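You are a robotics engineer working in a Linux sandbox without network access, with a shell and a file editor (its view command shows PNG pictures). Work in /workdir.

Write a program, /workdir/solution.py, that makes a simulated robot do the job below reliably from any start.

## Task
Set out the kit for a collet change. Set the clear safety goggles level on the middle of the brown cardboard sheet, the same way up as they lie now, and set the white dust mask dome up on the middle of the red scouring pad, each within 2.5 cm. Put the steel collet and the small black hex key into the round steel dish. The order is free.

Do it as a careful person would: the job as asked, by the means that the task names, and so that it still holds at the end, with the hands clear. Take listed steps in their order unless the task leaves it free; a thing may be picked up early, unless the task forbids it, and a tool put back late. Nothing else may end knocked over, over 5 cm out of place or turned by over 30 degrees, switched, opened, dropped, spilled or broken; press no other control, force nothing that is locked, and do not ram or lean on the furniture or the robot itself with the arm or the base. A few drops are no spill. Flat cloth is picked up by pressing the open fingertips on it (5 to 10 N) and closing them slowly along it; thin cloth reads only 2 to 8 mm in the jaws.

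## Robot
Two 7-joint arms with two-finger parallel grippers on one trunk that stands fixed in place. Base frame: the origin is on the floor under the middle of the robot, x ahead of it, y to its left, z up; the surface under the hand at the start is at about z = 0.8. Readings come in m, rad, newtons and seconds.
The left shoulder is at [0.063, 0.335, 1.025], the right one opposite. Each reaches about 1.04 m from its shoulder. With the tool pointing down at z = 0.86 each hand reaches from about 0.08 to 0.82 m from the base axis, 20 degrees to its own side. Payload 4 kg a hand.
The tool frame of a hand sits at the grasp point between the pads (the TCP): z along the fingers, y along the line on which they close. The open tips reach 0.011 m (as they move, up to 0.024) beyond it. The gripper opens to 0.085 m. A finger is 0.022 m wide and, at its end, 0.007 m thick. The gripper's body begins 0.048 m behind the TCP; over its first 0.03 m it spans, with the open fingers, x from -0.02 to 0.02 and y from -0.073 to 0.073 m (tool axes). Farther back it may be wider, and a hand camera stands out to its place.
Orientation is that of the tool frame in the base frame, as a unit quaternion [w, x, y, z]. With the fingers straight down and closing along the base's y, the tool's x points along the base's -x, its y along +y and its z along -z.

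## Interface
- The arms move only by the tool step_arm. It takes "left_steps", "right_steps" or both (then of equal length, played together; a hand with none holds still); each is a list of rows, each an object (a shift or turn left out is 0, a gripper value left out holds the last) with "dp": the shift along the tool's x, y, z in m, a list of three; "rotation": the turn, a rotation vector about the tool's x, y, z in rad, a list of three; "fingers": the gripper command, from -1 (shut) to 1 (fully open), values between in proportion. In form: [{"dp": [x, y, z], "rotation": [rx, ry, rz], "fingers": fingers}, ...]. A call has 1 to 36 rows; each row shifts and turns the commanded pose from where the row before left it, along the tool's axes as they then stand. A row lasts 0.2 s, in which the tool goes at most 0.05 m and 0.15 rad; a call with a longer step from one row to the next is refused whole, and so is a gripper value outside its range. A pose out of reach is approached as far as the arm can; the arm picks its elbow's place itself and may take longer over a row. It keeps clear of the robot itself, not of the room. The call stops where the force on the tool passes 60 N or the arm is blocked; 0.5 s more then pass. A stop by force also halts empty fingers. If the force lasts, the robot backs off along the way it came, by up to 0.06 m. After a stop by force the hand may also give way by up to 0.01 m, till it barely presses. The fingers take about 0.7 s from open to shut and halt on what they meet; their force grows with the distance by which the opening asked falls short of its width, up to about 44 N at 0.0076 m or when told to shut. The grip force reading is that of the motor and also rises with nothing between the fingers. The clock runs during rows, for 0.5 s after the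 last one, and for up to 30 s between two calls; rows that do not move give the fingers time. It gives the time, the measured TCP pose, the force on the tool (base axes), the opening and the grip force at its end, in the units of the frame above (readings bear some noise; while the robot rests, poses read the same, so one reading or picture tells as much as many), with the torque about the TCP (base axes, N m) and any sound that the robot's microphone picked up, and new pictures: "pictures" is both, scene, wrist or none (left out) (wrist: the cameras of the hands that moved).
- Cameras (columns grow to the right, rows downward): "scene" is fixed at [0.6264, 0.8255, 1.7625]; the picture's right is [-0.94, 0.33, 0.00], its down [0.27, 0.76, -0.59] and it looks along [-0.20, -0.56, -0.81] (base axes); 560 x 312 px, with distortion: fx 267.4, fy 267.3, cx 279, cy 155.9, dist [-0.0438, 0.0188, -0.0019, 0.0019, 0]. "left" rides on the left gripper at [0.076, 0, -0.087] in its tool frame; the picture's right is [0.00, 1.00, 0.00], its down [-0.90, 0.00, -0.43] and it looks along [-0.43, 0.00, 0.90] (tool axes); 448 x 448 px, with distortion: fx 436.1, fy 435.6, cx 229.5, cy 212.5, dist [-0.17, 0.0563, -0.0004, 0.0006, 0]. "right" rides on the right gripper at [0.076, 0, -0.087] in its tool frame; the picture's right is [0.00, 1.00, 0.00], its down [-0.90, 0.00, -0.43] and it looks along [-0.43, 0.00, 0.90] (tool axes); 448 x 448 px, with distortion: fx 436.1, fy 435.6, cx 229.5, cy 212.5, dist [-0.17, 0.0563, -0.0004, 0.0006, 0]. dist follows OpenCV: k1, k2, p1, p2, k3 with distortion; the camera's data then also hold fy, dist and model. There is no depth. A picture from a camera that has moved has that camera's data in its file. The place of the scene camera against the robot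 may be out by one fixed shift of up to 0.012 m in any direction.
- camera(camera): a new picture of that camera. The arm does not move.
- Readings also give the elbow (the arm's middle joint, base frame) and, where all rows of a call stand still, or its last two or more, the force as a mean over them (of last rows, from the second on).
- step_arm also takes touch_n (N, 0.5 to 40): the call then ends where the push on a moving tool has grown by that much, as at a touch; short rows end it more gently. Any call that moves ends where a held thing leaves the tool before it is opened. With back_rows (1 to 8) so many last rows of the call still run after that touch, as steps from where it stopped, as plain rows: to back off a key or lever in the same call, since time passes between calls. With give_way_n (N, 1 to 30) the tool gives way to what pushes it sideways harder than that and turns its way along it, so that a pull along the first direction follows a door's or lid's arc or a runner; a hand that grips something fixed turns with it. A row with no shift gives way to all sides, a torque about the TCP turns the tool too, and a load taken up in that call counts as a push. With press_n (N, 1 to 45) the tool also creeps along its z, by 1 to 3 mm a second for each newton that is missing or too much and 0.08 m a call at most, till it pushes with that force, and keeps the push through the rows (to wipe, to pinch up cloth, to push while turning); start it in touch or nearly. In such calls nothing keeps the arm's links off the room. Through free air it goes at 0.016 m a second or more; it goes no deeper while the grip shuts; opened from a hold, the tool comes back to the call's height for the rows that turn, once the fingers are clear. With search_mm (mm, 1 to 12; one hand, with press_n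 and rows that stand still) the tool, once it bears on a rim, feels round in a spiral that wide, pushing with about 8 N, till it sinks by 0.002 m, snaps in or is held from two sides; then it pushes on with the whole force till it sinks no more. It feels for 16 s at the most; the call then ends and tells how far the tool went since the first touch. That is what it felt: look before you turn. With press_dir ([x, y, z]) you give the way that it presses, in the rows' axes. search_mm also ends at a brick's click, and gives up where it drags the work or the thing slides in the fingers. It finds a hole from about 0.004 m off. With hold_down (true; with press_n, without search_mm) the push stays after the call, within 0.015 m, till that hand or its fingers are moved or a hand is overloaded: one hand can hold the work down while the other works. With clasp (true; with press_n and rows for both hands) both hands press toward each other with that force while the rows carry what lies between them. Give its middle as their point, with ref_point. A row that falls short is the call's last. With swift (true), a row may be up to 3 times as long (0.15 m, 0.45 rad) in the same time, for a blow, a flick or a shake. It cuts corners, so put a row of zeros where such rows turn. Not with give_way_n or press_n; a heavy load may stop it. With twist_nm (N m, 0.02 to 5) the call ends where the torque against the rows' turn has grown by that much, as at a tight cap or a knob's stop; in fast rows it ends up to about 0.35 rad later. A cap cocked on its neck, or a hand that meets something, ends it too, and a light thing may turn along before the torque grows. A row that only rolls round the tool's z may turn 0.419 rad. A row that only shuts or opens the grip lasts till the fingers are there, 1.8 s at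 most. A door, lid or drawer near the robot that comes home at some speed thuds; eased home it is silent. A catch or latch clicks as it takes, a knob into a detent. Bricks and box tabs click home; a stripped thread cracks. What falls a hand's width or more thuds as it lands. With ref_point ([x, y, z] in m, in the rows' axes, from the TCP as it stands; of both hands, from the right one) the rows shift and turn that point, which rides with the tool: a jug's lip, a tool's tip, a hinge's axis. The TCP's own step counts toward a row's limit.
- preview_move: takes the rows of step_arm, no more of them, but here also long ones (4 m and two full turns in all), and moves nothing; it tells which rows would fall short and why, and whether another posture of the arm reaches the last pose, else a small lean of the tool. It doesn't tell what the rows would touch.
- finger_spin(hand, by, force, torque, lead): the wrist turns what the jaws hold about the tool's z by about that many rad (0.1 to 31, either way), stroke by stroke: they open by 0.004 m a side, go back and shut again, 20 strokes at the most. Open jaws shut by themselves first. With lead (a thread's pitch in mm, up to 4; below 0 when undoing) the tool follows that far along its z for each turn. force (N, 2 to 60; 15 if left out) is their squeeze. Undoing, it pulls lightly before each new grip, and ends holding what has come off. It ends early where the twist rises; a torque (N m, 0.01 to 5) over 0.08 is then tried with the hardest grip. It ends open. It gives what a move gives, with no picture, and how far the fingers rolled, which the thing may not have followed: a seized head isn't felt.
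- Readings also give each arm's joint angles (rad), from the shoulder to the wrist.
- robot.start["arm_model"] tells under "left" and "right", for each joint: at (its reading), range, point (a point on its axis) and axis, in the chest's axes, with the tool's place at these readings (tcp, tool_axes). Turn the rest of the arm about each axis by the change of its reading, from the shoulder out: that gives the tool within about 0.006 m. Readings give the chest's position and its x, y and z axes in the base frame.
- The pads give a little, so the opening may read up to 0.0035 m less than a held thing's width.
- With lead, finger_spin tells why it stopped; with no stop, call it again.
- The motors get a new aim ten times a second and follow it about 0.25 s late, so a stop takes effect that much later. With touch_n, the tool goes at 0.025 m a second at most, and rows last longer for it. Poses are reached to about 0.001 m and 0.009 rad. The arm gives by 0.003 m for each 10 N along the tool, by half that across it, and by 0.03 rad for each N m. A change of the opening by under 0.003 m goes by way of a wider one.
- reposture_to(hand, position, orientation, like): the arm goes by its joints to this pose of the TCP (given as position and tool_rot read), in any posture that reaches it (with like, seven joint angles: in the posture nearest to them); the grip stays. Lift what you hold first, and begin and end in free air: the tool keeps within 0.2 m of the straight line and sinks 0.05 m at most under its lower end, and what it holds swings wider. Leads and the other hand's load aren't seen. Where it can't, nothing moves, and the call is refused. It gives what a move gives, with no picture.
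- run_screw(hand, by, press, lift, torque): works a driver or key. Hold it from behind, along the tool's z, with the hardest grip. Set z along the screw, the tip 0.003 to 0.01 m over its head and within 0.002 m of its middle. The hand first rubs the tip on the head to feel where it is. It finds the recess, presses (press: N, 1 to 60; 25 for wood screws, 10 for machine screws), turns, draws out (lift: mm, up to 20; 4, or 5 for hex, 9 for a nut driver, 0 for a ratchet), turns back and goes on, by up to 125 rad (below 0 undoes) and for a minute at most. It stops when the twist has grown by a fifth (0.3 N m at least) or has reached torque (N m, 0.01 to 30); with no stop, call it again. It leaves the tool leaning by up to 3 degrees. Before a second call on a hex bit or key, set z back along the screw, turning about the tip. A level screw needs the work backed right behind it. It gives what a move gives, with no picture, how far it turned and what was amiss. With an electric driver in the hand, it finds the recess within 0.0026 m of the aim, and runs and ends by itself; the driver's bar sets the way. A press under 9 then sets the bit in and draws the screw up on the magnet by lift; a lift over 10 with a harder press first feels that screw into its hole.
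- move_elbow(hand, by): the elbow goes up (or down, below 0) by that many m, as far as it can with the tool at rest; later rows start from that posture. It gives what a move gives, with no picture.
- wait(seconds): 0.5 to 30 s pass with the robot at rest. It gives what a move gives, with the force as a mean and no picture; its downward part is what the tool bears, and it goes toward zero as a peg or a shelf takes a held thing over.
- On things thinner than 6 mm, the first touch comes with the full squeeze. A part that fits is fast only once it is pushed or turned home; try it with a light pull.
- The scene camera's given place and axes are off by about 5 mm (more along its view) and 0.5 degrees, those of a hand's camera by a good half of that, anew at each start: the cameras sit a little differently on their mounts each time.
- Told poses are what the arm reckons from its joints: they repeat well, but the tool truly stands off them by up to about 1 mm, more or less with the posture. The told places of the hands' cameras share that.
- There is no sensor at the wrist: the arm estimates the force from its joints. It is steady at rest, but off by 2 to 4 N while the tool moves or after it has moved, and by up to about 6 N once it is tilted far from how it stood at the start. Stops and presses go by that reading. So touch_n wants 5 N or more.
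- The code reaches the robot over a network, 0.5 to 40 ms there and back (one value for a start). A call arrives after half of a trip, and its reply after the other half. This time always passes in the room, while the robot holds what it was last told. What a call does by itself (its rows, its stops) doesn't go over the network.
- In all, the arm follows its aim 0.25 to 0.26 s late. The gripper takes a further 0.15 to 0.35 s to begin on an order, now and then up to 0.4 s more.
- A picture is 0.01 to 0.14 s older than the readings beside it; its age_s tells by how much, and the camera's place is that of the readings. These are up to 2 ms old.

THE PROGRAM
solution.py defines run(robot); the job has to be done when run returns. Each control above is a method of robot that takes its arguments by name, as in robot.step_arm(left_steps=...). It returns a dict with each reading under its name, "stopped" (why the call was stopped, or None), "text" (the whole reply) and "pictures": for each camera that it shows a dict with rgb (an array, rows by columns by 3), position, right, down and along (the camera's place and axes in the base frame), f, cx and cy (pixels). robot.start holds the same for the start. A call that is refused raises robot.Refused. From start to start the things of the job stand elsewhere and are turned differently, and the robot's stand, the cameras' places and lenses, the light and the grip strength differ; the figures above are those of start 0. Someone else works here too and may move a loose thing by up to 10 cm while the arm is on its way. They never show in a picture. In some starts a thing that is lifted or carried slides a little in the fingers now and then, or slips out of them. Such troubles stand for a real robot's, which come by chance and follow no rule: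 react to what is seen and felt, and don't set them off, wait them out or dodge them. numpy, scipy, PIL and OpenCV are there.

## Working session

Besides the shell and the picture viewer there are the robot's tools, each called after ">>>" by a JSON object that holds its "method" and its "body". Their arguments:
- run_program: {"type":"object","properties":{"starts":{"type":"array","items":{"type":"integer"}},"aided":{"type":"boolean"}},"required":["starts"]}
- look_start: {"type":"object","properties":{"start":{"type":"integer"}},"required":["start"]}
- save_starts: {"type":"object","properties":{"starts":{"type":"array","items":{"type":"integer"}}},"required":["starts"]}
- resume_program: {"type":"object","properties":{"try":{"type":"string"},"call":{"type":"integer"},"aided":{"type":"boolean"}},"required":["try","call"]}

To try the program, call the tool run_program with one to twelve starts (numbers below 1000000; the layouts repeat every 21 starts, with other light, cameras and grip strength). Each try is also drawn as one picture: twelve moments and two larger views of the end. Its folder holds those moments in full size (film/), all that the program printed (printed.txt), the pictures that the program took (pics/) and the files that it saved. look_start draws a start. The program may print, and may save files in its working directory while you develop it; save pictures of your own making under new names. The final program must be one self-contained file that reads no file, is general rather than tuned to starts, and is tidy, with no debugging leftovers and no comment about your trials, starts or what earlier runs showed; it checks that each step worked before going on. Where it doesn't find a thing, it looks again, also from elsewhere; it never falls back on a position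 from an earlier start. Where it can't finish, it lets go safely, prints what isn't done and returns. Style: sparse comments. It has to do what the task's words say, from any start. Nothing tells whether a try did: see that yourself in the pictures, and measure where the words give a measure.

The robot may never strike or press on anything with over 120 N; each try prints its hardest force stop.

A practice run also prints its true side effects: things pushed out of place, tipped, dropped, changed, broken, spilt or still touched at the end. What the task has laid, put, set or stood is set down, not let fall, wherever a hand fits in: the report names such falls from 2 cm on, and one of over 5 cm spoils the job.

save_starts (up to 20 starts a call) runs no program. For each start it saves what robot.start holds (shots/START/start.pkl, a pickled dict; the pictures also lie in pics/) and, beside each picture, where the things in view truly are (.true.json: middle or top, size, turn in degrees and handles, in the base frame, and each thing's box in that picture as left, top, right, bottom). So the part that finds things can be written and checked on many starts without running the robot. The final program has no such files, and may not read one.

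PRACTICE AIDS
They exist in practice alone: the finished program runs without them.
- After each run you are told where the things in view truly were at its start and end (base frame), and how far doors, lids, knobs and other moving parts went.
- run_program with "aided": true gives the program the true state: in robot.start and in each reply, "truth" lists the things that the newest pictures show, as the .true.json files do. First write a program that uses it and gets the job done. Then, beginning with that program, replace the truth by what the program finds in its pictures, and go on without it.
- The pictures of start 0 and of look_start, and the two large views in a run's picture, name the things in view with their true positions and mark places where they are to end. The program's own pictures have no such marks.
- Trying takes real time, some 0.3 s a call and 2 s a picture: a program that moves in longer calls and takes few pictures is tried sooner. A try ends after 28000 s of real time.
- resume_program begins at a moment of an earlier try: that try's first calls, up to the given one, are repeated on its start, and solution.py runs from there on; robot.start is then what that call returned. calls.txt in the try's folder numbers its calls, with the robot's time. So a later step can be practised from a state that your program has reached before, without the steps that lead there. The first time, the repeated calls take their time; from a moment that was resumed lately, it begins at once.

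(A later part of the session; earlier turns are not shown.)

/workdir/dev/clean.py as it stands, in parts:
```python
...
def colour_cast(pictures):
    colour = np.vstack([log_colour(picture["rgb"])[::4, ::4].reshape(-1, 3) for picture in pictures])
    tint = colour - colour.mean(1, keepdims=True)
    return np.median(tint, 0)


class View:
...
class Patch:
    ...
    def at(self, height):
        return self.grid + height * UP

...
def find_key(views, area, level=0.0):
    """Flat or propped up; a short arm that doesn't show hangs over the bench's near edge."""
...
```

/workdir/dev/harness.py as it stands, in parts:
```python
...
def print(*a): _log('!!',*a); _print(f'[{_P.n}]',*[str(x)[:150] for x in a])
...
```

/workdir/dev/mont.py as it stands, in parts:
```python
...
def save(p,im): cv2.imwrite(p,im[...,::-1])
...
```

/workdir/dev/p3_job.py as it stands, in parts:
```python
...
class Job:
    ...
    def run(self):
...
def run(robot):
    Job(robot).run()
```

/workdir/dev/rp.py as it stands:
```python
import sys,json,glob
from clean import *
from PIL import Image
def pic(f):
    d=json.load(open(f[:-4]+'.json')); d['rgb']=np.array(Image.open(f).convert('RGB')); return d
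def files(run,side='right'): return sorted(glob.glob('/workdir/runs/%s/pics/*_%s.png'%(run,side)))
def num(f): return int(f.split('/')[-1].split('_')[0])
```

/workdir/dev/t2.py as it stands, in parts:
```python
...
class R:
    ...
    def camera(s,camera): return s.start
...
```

View /tmp/m24.png

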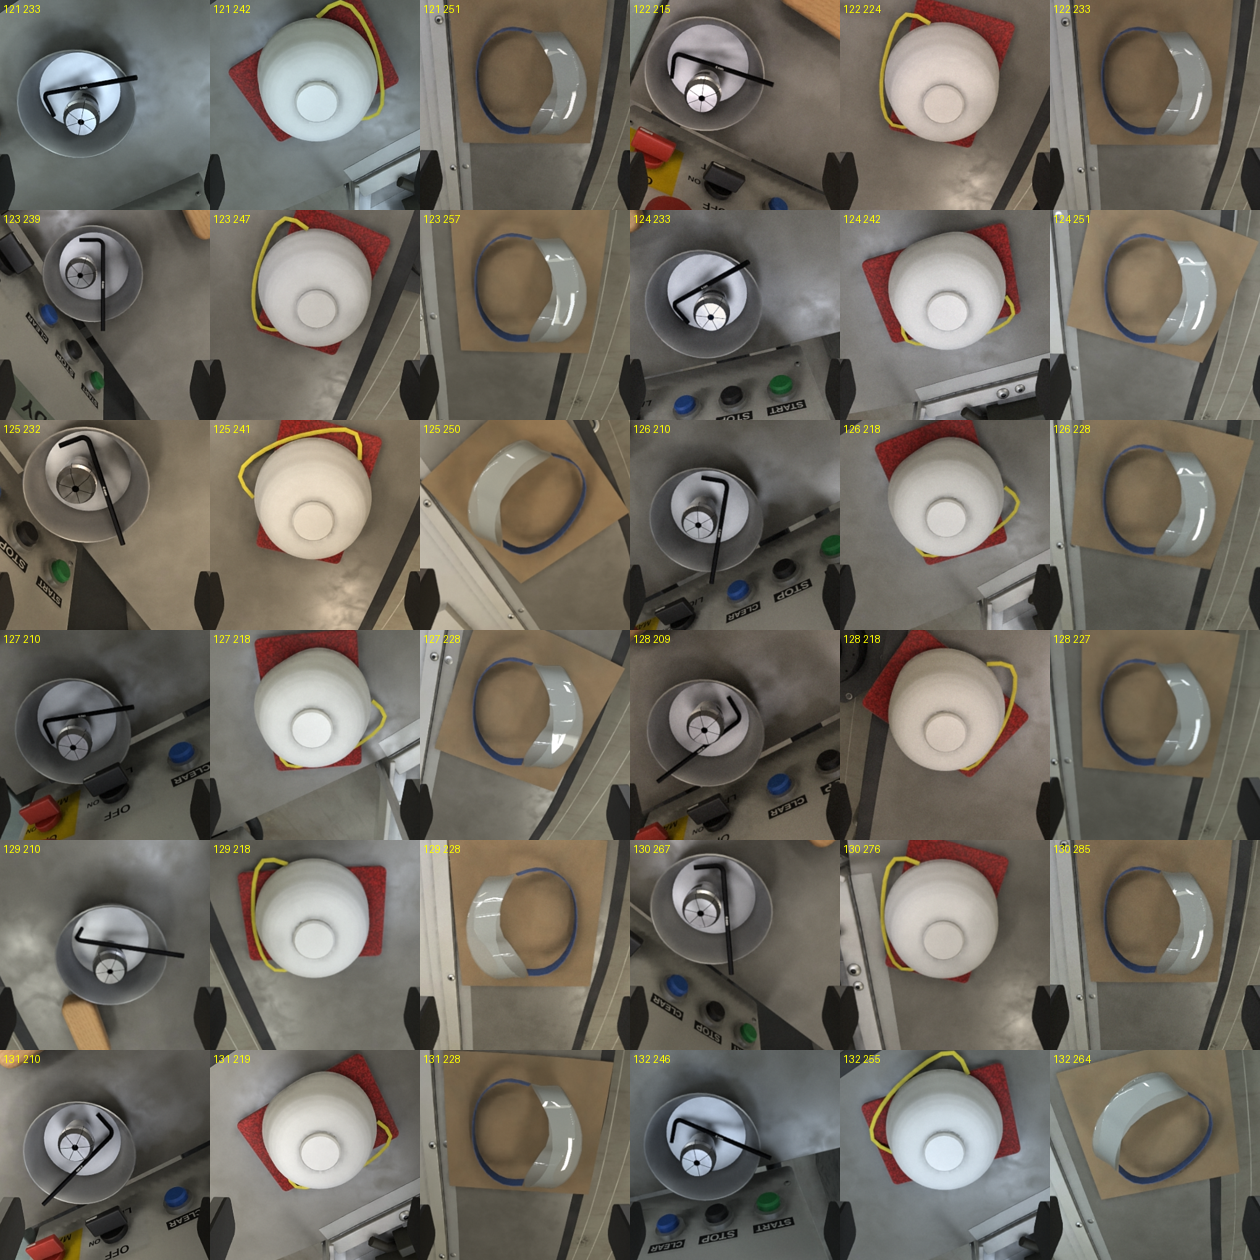

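```bash
cd /workdir/dev; for s in 121 123 124 125 130 132; do echo "== $s"; ls ../runs/024_start$s/pics/*_right.png | sed 's/.*\///; s/_right.png//' | tr '\n' ' '; echo; done
cat > m24b.py <<'E'
from rp import *
from PIL import ImageDraw
import sys
def mont(run,lo,hi,out):
    fs=[f for f in files(run) if lo<=num(f)<=hi]
    W=9;S=142
    im=Image.new('RGB',(W*S,S*((len(fs)+W-1)//W)))
    for i,f in enumerate(fs):
        t=Image.open(f).convert('RGB').resize((S,S)); ImageDraw.Draw(t).text((3,3),'%s %d'%(run[-3:],num(f)),fill='yellow'); im.paste(t,(i%W*S,i//W*S))
    return im
parts=[mont('024_start%s'%a.split(':')[0],int(a.split(':')[1]),int(a.split(':')[2]),None) for a in sys.argv[1:]]
out=Image.new('RGB',(parts[0].width,sum(p.height for p in parts)));y=0
for p in parts: out.paste(p,(0,y)); y+=p.height
out.save('/tmp/m24b.png')
E
python m24b.py 130:70:240 132:70:215
```

```text
== 121
000 008 010 012 029 031 035 037 075 079 083 094 102 105 108 111 114 116 121 127 129 132 135 138 140 145 151 156 164 166 169 171 175 177 180 182 188 197 205 207 210 212 215 217 221 223 226 228 231 233 236 238 242 245 
== 123
000 007 010 012 028 030 034 036 075 079 083 094 102 106 110 112 115 117 123 134 136 140 142 145 147 152 159 163 171 173 176 179 182 184 187 189 194 203 210 212 216 218 221 223 226 228 231 233 237 239 242 244 247 250 
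== 124
000 007 010 012 028 030 034 036 074 078 082 093 101 105 109 111 114 116 121 134 136 140 142 146 153 157 165 167 171 173 176 178 182 184 188 197 205 207 210 212 216 218 221 223 226 228 231 233 236 239 242 245 
== 125
000 008 010 012 029 031 035 037 075 079 083 094 102 106 109 111 115 117 122 128 130 133 135 138 141 146 152 157 164 167 170 172 175 177 180 183 187 196 204 206 209 211 214 216 220 222 225 227 230 232 235 237 241 244 
== 130
000 007 010 012 028 030 034 036 074 078 082 101 105 109 119 127 131 134 136 140 142 146 153 163 165 169 171 174 176 182 188 193 200 202 206 208 211 213 216 218 223 231 239 241 244 246 250 252 255 257 260 262 265 267 270 272 276 279 
== 132
000 007 010 012 028 030 034 036 074 078 082 093 102 105 109 111 114 116 121 128 133 141 143 146 149 152 154 157 159 164 179 181 184 186 189 191 194 197 201 210 218 220 223 225 229 231 234 236 239 241 244 246 249 251 255 258 
```

View /tmp/m24b.png

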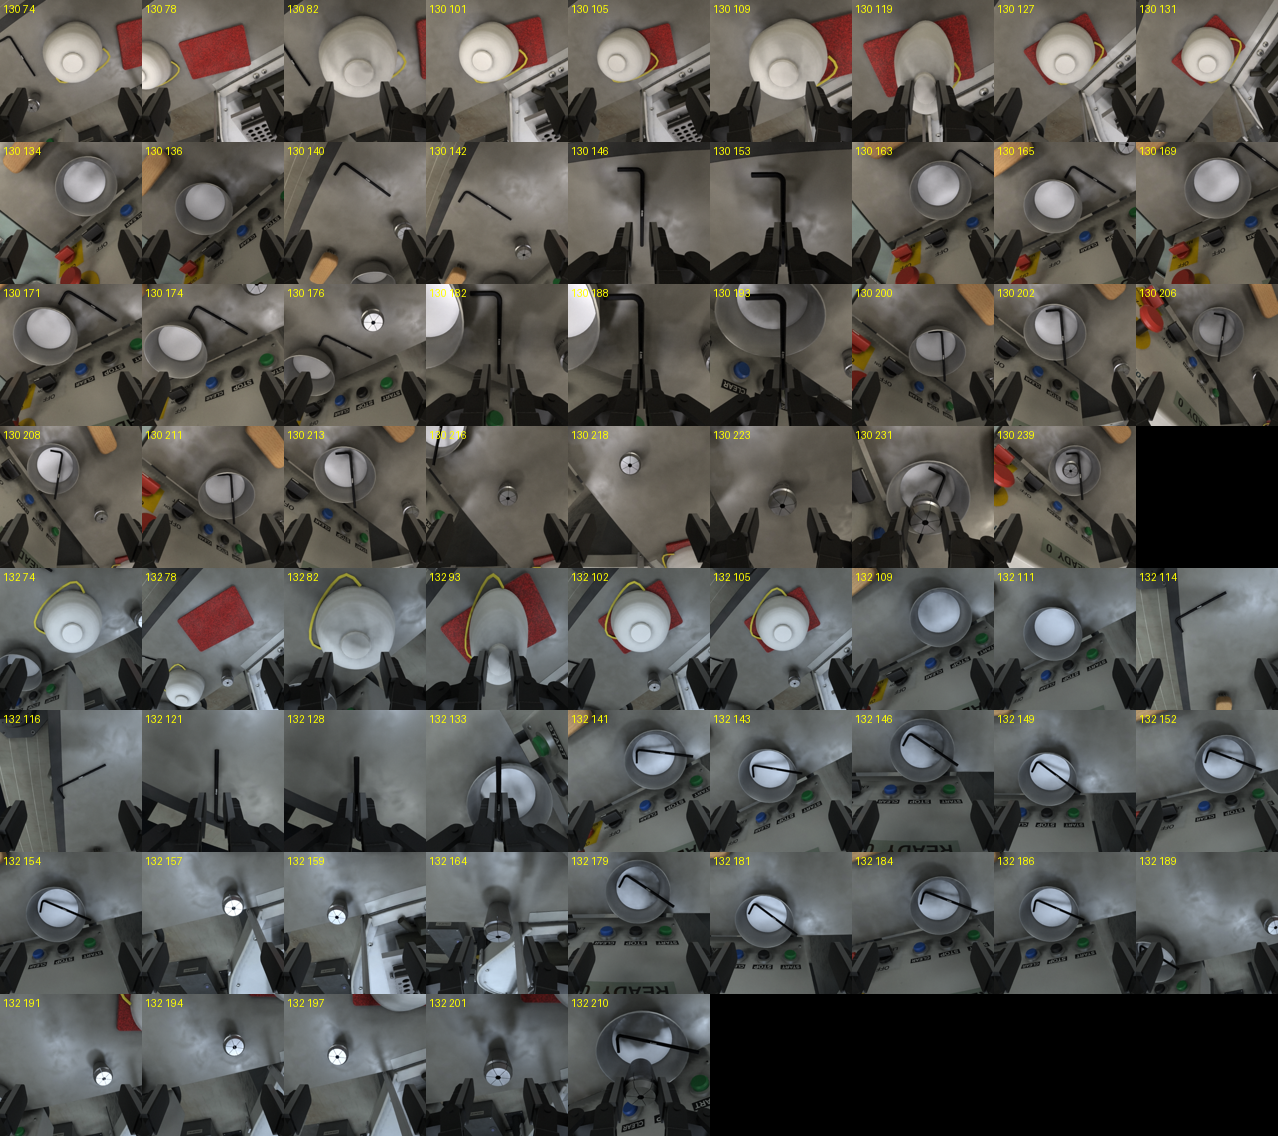

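```bash
cd /workdir/dev; python m24b.py 121:114:145 125:115:146 123:115:152 124:114:157
```

```text
(no output)
```

View /tmp/m24b.png

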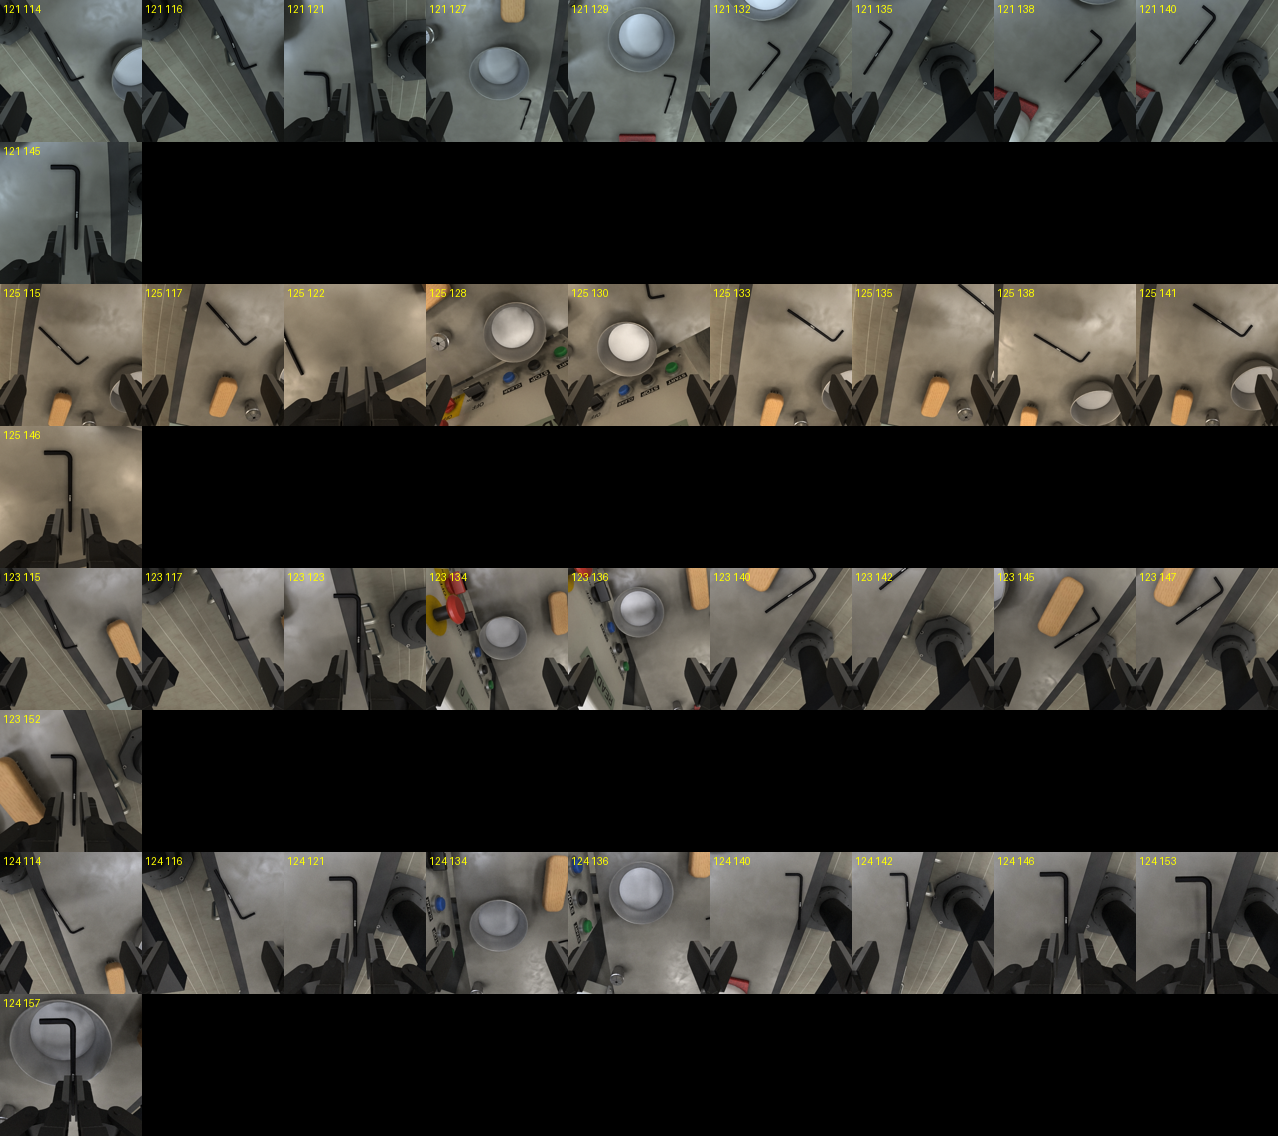

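```bash
cd /workdir/dev; for s in 123 124; do echo == $s; sed -n 100,135p ../runs/024_start$s/calls.txt | tr '\n' ';'; echo; done
cat > t18.py <<'E'
from rp import *
for run,pairs in (('024_start124',[(114,116),(140,142)]),('024_start123',[(115,117),(145,147)])):
    fs={num(f):f for f in files(run)}
    cast=colour_cast([pic(fs[n]) for n in sorted(fs)[:5]])
    for a,b in pairs:
        vs=[View(pic(fs[n]),cast=cast) for n in (a,b)]
        c=np.array([0.381,-0.18]) if '124' in run else np.array([0.43,-0.37])
        s,p=find_key(vs,(c-0.09,c+0.09))
        print(run,a,round(s,2),p.at.round(4),p.angles.round(1))
for n in (121,146,153):
    d=pic('/workdir/runs/024_start124/pics/%03d_right.png'%n); print(n,np.round(d['position'],4),np.round(d['along'],3))
im=Image.new('RGB',(448*3,448))
for i,n in enumerate((121,146,153)): im.paste(Image.open('/workdir/runs/024_start124/pics/%03d_right.png'%n),(448*i,0))
im.save('/tmp/k.png')
E
python t18.py
```

```text
== 123
100 134.4 s step_arm;101 139.9 s step_arm;102 139.9 s camera;103 140.6 s step_arm;104 143.3 s step_arm;105 144.0 s step_arm;106 145.1 s step_arm;107 146.7 s step_arm;108 148.2 s step_arm;109 149.8 s step_arm;110 150.0 s preview_move;111 152.8 s step_arm;112 152.9 s camera;113 153.8 s step_arm;114 153.8 s camera;115 154.1 s preview_move;116 156.5 s step_arm;117 156.5 s camera;118 157.5 s step_arm;119 157.5 s camera;120 158.3 s preview_move;121 160.1 s step_arm;122 160.1 s camera;123 161.1 s step_arm;124 161.1 s camera;125 163.7 s preview_move;126 165.2 s step_arm;127 167.6 s step_arm;128 167.6 s camera;129 168.3 s step_arm;130 170.9 s step_arm;131 171.6 s step_arm;132 172.9 s step_arm;133 174.0 s step_arm;134 174.0 s camera;135 174.7 s preview_move;
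== 124
100 131.0 s step_arm;101 136.0 s step_arm;102 136.0 s camera;103 137.1 s step_arm;104 139.7 s step_arm;105 140.5 s step_arm;106 141.6 s step_arm;107 142.7 s step_arm;108 143.9 s step_arm;109 145.4 s step_arm;110 147.1 s step_arm;111 147.5 s preview_move;112 149.9 s step_arm;113 149.9 s camera;114 150.9 s step_arm;115 150.9 s camera;116 151.3 s preview_move;117 153.3 s step_arm;118 153.4 s camera;119 154.3 s step_arm;120 154.4 s camera;121 157.3 s preview_move;122 158.8 s step_arm;123 160.4 s step_arm;124 160.4 s camera;125 161.2 s step_arm;126 163.9 s step_arm;127 164.6 s step_arm;128 165.8 s step_arm;129 166.9 s step_arm;130 166.9 s camera;131 167.7 s preview_move;132 167.9 s preview_move;133 171.2 s step_arm;134 171.2 s camera;135 174.1 s step_arm;
024_start124 114 0.9 [ 0.3684 -0.1807  0.802 ] [464.3   0.    0. ]
024_start124 140 0.92 [ 0.3658 -0.1812  0.802 ] [465.6   0.    0. ]
024_start123 115 0.79 [ 0.4014 -0.3346  0.802 ] [78.4  0.   0. ]
024_start123 145 0.92 [ 0.4444 -0.3823  0.802 ] [65.6  0.   0. ]
121 [ 0.3834 -0.2518  0.9433] [-0.109  0.42  -0.901]
146 [ 0.3833 -0.2467  0.9421] [-0.115  0.418 -0.901]
153 [ 0.3843 -0.2465  0.9287] [-0.118  0.418 -0.901]
```

View /tmp/k.png

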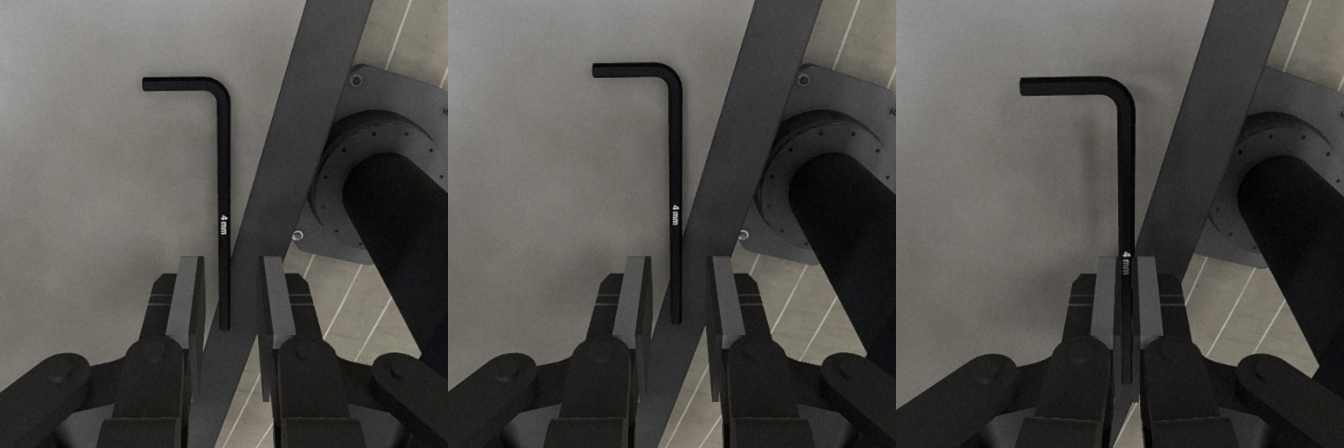

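```bash
cd /workdir; cp solution.py dev/v4_final.py; cat > solution.py <<'E'
def run(robot):
    s = robot.start
    print(s["stopped"], s["right_position"], s["right_grip_width"], s["right_grasp_force"], s["right_ft_force"])
    print(s["text"][:400])
    robot.camera(camera="right")
    s = robot.wait(seconds=1)
    print(s["right_grip_width"], s["right_grasp_force"])
E
```

```text
(no output)
```

>>> {"method": "resume_program", "body": {"try": "024_start124", "call": 107}}

```text
start 124: the program ran to its end; ended at 144 s after 2 calls; force stops 0; side effects: none; picture: runs/025_start124/film.png
truly, at the start (base frame, m): safety goggles middle [0.475, 0.29, 0.837], turned -90.0 degrees; cardboard sheet middle [0.455, 0.533, 0.802], turned -17.0 degrees; dust mask middle [0.475, -0.05, 0.832], turned -90.0 degrees; scouring pad middle [0.475, 0.11, 0.805], turned -90.0 degrees; steel collet middle [0.6, -0.085, 0.821], turned -97.0 degrees; weighing dish middle [0.542, -0.285, 0.82], turned 83.0 degrees; four millimetre hex key middle [0.381, -0.18, 0.802], turned 104.0 degrees; nail brush middle [0.445, -0.36, 0.817], turned -90.0 degrees; green start button middle [0.636, -0.235, 0.85], slid to -0.0 (shut 0.0, open 0.004); black stop button middle [0.636, -0.285, 0.85], slid to -0.0 (shut 0.0, open 0.004); console emergency stop middle [0.619, -0.45, 0.935], slid to 0.0 (shut 0.0, open 0.008); cell light switch middle [0.632, -0.406, 0.852], turned to 90.0 degrees (shut 0.0, open 90.0); eighty-hole perforated plate middle [0.774, 0.156, 0.876], turned -89.0 degrees
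truly, at the end (base frame, m): safety goggles middle [0.455, 0.533, 0.842], turned -94.0 degrees; cardboard sheet middle [0.455, 0.533, 0.802], turned -17.0 degrees; dust mask middle [0.478, 0.113, 0.84], turned -89.0 degrees; scouring pad middle [0.475, 0.11, 0.804], turned -90.0 degrees; steel collet middle [0.6, -0.085, 0.821], turned -97.0 degrees; weighing dish middle [0.542, -0.285, 0.82], turned 83.0 degrees; four millimetre hex key middle [0.38, -0.18, 0.802], turned 105.0 degrees; nail brush middle [0.445, -0.36, 0.817], turned -90.0 degrees; console emergency stop middle [0.619, -0.45, 0.935], slid to 0.0 (shut 0.0, open 0.008)
truly, parts that move: green start button slides from 0 (shut) to 4 (open) mm: -0 at the start, -0 to -0 on the way, -0 at the end; black stop button slides from 0 (shut) to 4 (open) mm: -0 at the start, -0 to -0 on the way, -0 at the end; console emergency stop slides from 0 (shut) to 8 (open) mm: 0 at the start, 0 to 0 on the way, 0 at the end; cell light switch turns from 0 (shut) to 90 (open) degrees: 90 at the start, 90 to 90 on the way, 90 at the end; jaws drawer slides from 0 (shut) to 420 (open) mm: 0 at the start, 0 to 0 on the way, 0 at the end; collets drawer slides from 0 (shut) to 420 (open) mm: 0 at the start, 0 to 0 on the way, 0 at the end; narrow cupboard door turns from 0 (shut) to 100 (open) degrees: 0 at the start, 0 to 0 on the way, 0 at the end; console cupboard door turns from 0 (shut) to 100 (open) degrees: 0 at the start, 0 to 0 on the way, 0 at the end
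None [0.3667, -0.1772, 0.8425] 0.0 30.4 [3.0, 0.9, 0.8]
clock: 142.7
left_position: [0.4547, 0.4683, 1.1203]
left_tool_rot: [0.0, -0.705, 0.709, -0.001]
left_ft_force: [-0.9, 2.4, -1.4]
left_ft_torque: [-0.36, -0.14, -0.01]
left_grip_width: 0.0852
left_grasp_force: 0.1
left_joint angles: [-0.853, 0.33, -0.752, 1.312, 0.222, 1.583, 1.705]
left_elbow: [0.1421, 0.4341, 1.4239]
right_position: [0.3667, -0.1772, 0.8425]
right_tool_rot: [0.0, 0.791, -0.612, 
0.0 30.5
```

>>> {"method": "resume_program", "body": {"try": "024_start124", "call": 106}}

```text
start 124: the program ran to its end; ended at 143 s after 2 calls; force stops 0; side effects: spare key is still touched; picture: runs/026_start124/film.png
truly, at the start (base frame, m): safety goggles middle [0.475, 0.29, 0.837], turned -90.0 degrees; cardboard sheet middle [0.455, 0.533, 0.802], turned -17.0 degrees; dust mask middle [0.475, -0.05, 0.832], turned -90.0 degrees; scouring pad middle [0.475, 0.11, 0.805], turned -90.0 degrees; steel collet middle [0.6, -0.085, 0.821], turned -97.0 degrees; weighing dish middle [0.542, -0.285, 0.82], turned 83.0 degrees; four millimetre hex key middle [0.381, -0.18, 0.802], turned 104.0 degrees; nail brush middle [0.445, -0.36, 0.817], turned -90.0 degrees; green start button middle [0.636, -0.235, 0.85], slid to -0.0 (shut 0.0, open 0.004); black stop button middle [0.636, -0.285, 0.85], slid to -0.0 (shut 0.0, open 0.004); console emergency stop middle [0.619, -0.45, 0.935], slid to 0.0 (shut 0.0, open 0.008); cell light switch middle [0.632, -0.406, 0.852], turned to 90.0 degrees (shut 0.0, open 90.0); eighty-hole perforated plate middle [0.774, 0.156, 0.876], turned -89.0 degrees
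truly, at the end (base frame, m): safety goggles middle [0.455, 0.533, 0.842], turned -94.0 degrees; cardboard sheet middle [0.455, 0.533, 0.802], turned -17.0 degrees; dust mask middle [0.478, 0.113, 0.84], turned -89.0 degrees; scouring pad middle [0.475, 0.11, 0.804], turned -90.0 degrees; steel collet middle [0.6, -0.085, 0.821], turned -97.0 degrees; weighing dish middle [0.542, -0.285, 0.82], turned 83.0 degrees; four millimetre hex key middle [0.38, -0.18, 0.802], turned 104.0 degrees; nail brush middle [0.445, -0.36, 0.817], turned -90.0 degrees; console emergency stop middle [0.619, -0.45, 0.935], slid to 0.0 (shut 0.0, open 0.008)
truly, parts that move: green start button slides from 0 (shut) to 4 (open) mm: -0 at the start, -0 to -0 on the way, -0 at the end; black stop button slides from 0 (shut) to 4 (open) mm: -0 at the start, -0 to -0 on the way, -0 at the end; console emergency stop slides from 0 (shut) to 8 (open) mm: 0 at the start, 0 to 0 on the way, 0 at the end; cell light switch turns from 0 (shut) to 90 (open) degrees: 90 at the start, 90 to 90 on the way, 90 at the end; jaws drawer slides from 0 (shut) to 420 (open) mm: 0 at the start, 0 to 0 on the way, 0 at the end; collets drawer slides from 0 (shut) to 420 (open) mm: 0 at the start, 0 to 0 on the way, 0 at the end; narrow cupboard door turns from 0 (shut) to 100 (open) degrees: 0 at the start, 0 to 0 on the way, 0 at the end; console cupboard door turns from 0 (shut) to 100 (open) degrees: 0 at the start, 0 to 0 on the way, 0 at the end
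None [0.3669, -0.1775, 0.8242] 0.0041 33.6 [2.7, 0.3, 0.4]
clock: 141.6
left_position: [0.4546, 0.4683, 1.1203]
left_tool_rot: [0.0, -0.705, 0.709, -0.001]
left_ft_force: [-1.2, 1.8, -1.2]
left_mean force: [-1.05, 1.68, -1.6]
left_ft_torque: [-0.27, -0.21, -0.03]
left_grip_width: 0.0852
left_grasp_force: 0.1
left_joint angles: [-0.853, 0.33, -0.752, 1.312, 0.222, 1.583, 1.705]
left_elbow: [0.1419, 0.434, 1.4238]
right_position: [0.3669, -0.1775, 0.8242]
r
0.0041 34.5
```

```bash
cd /workdir; cp dev/v4_final.py solution.py; cmp solution.py runs/024_start132/solution.py && cmp solution.py dev/clean.py && echo identical
```

```text
identical
```

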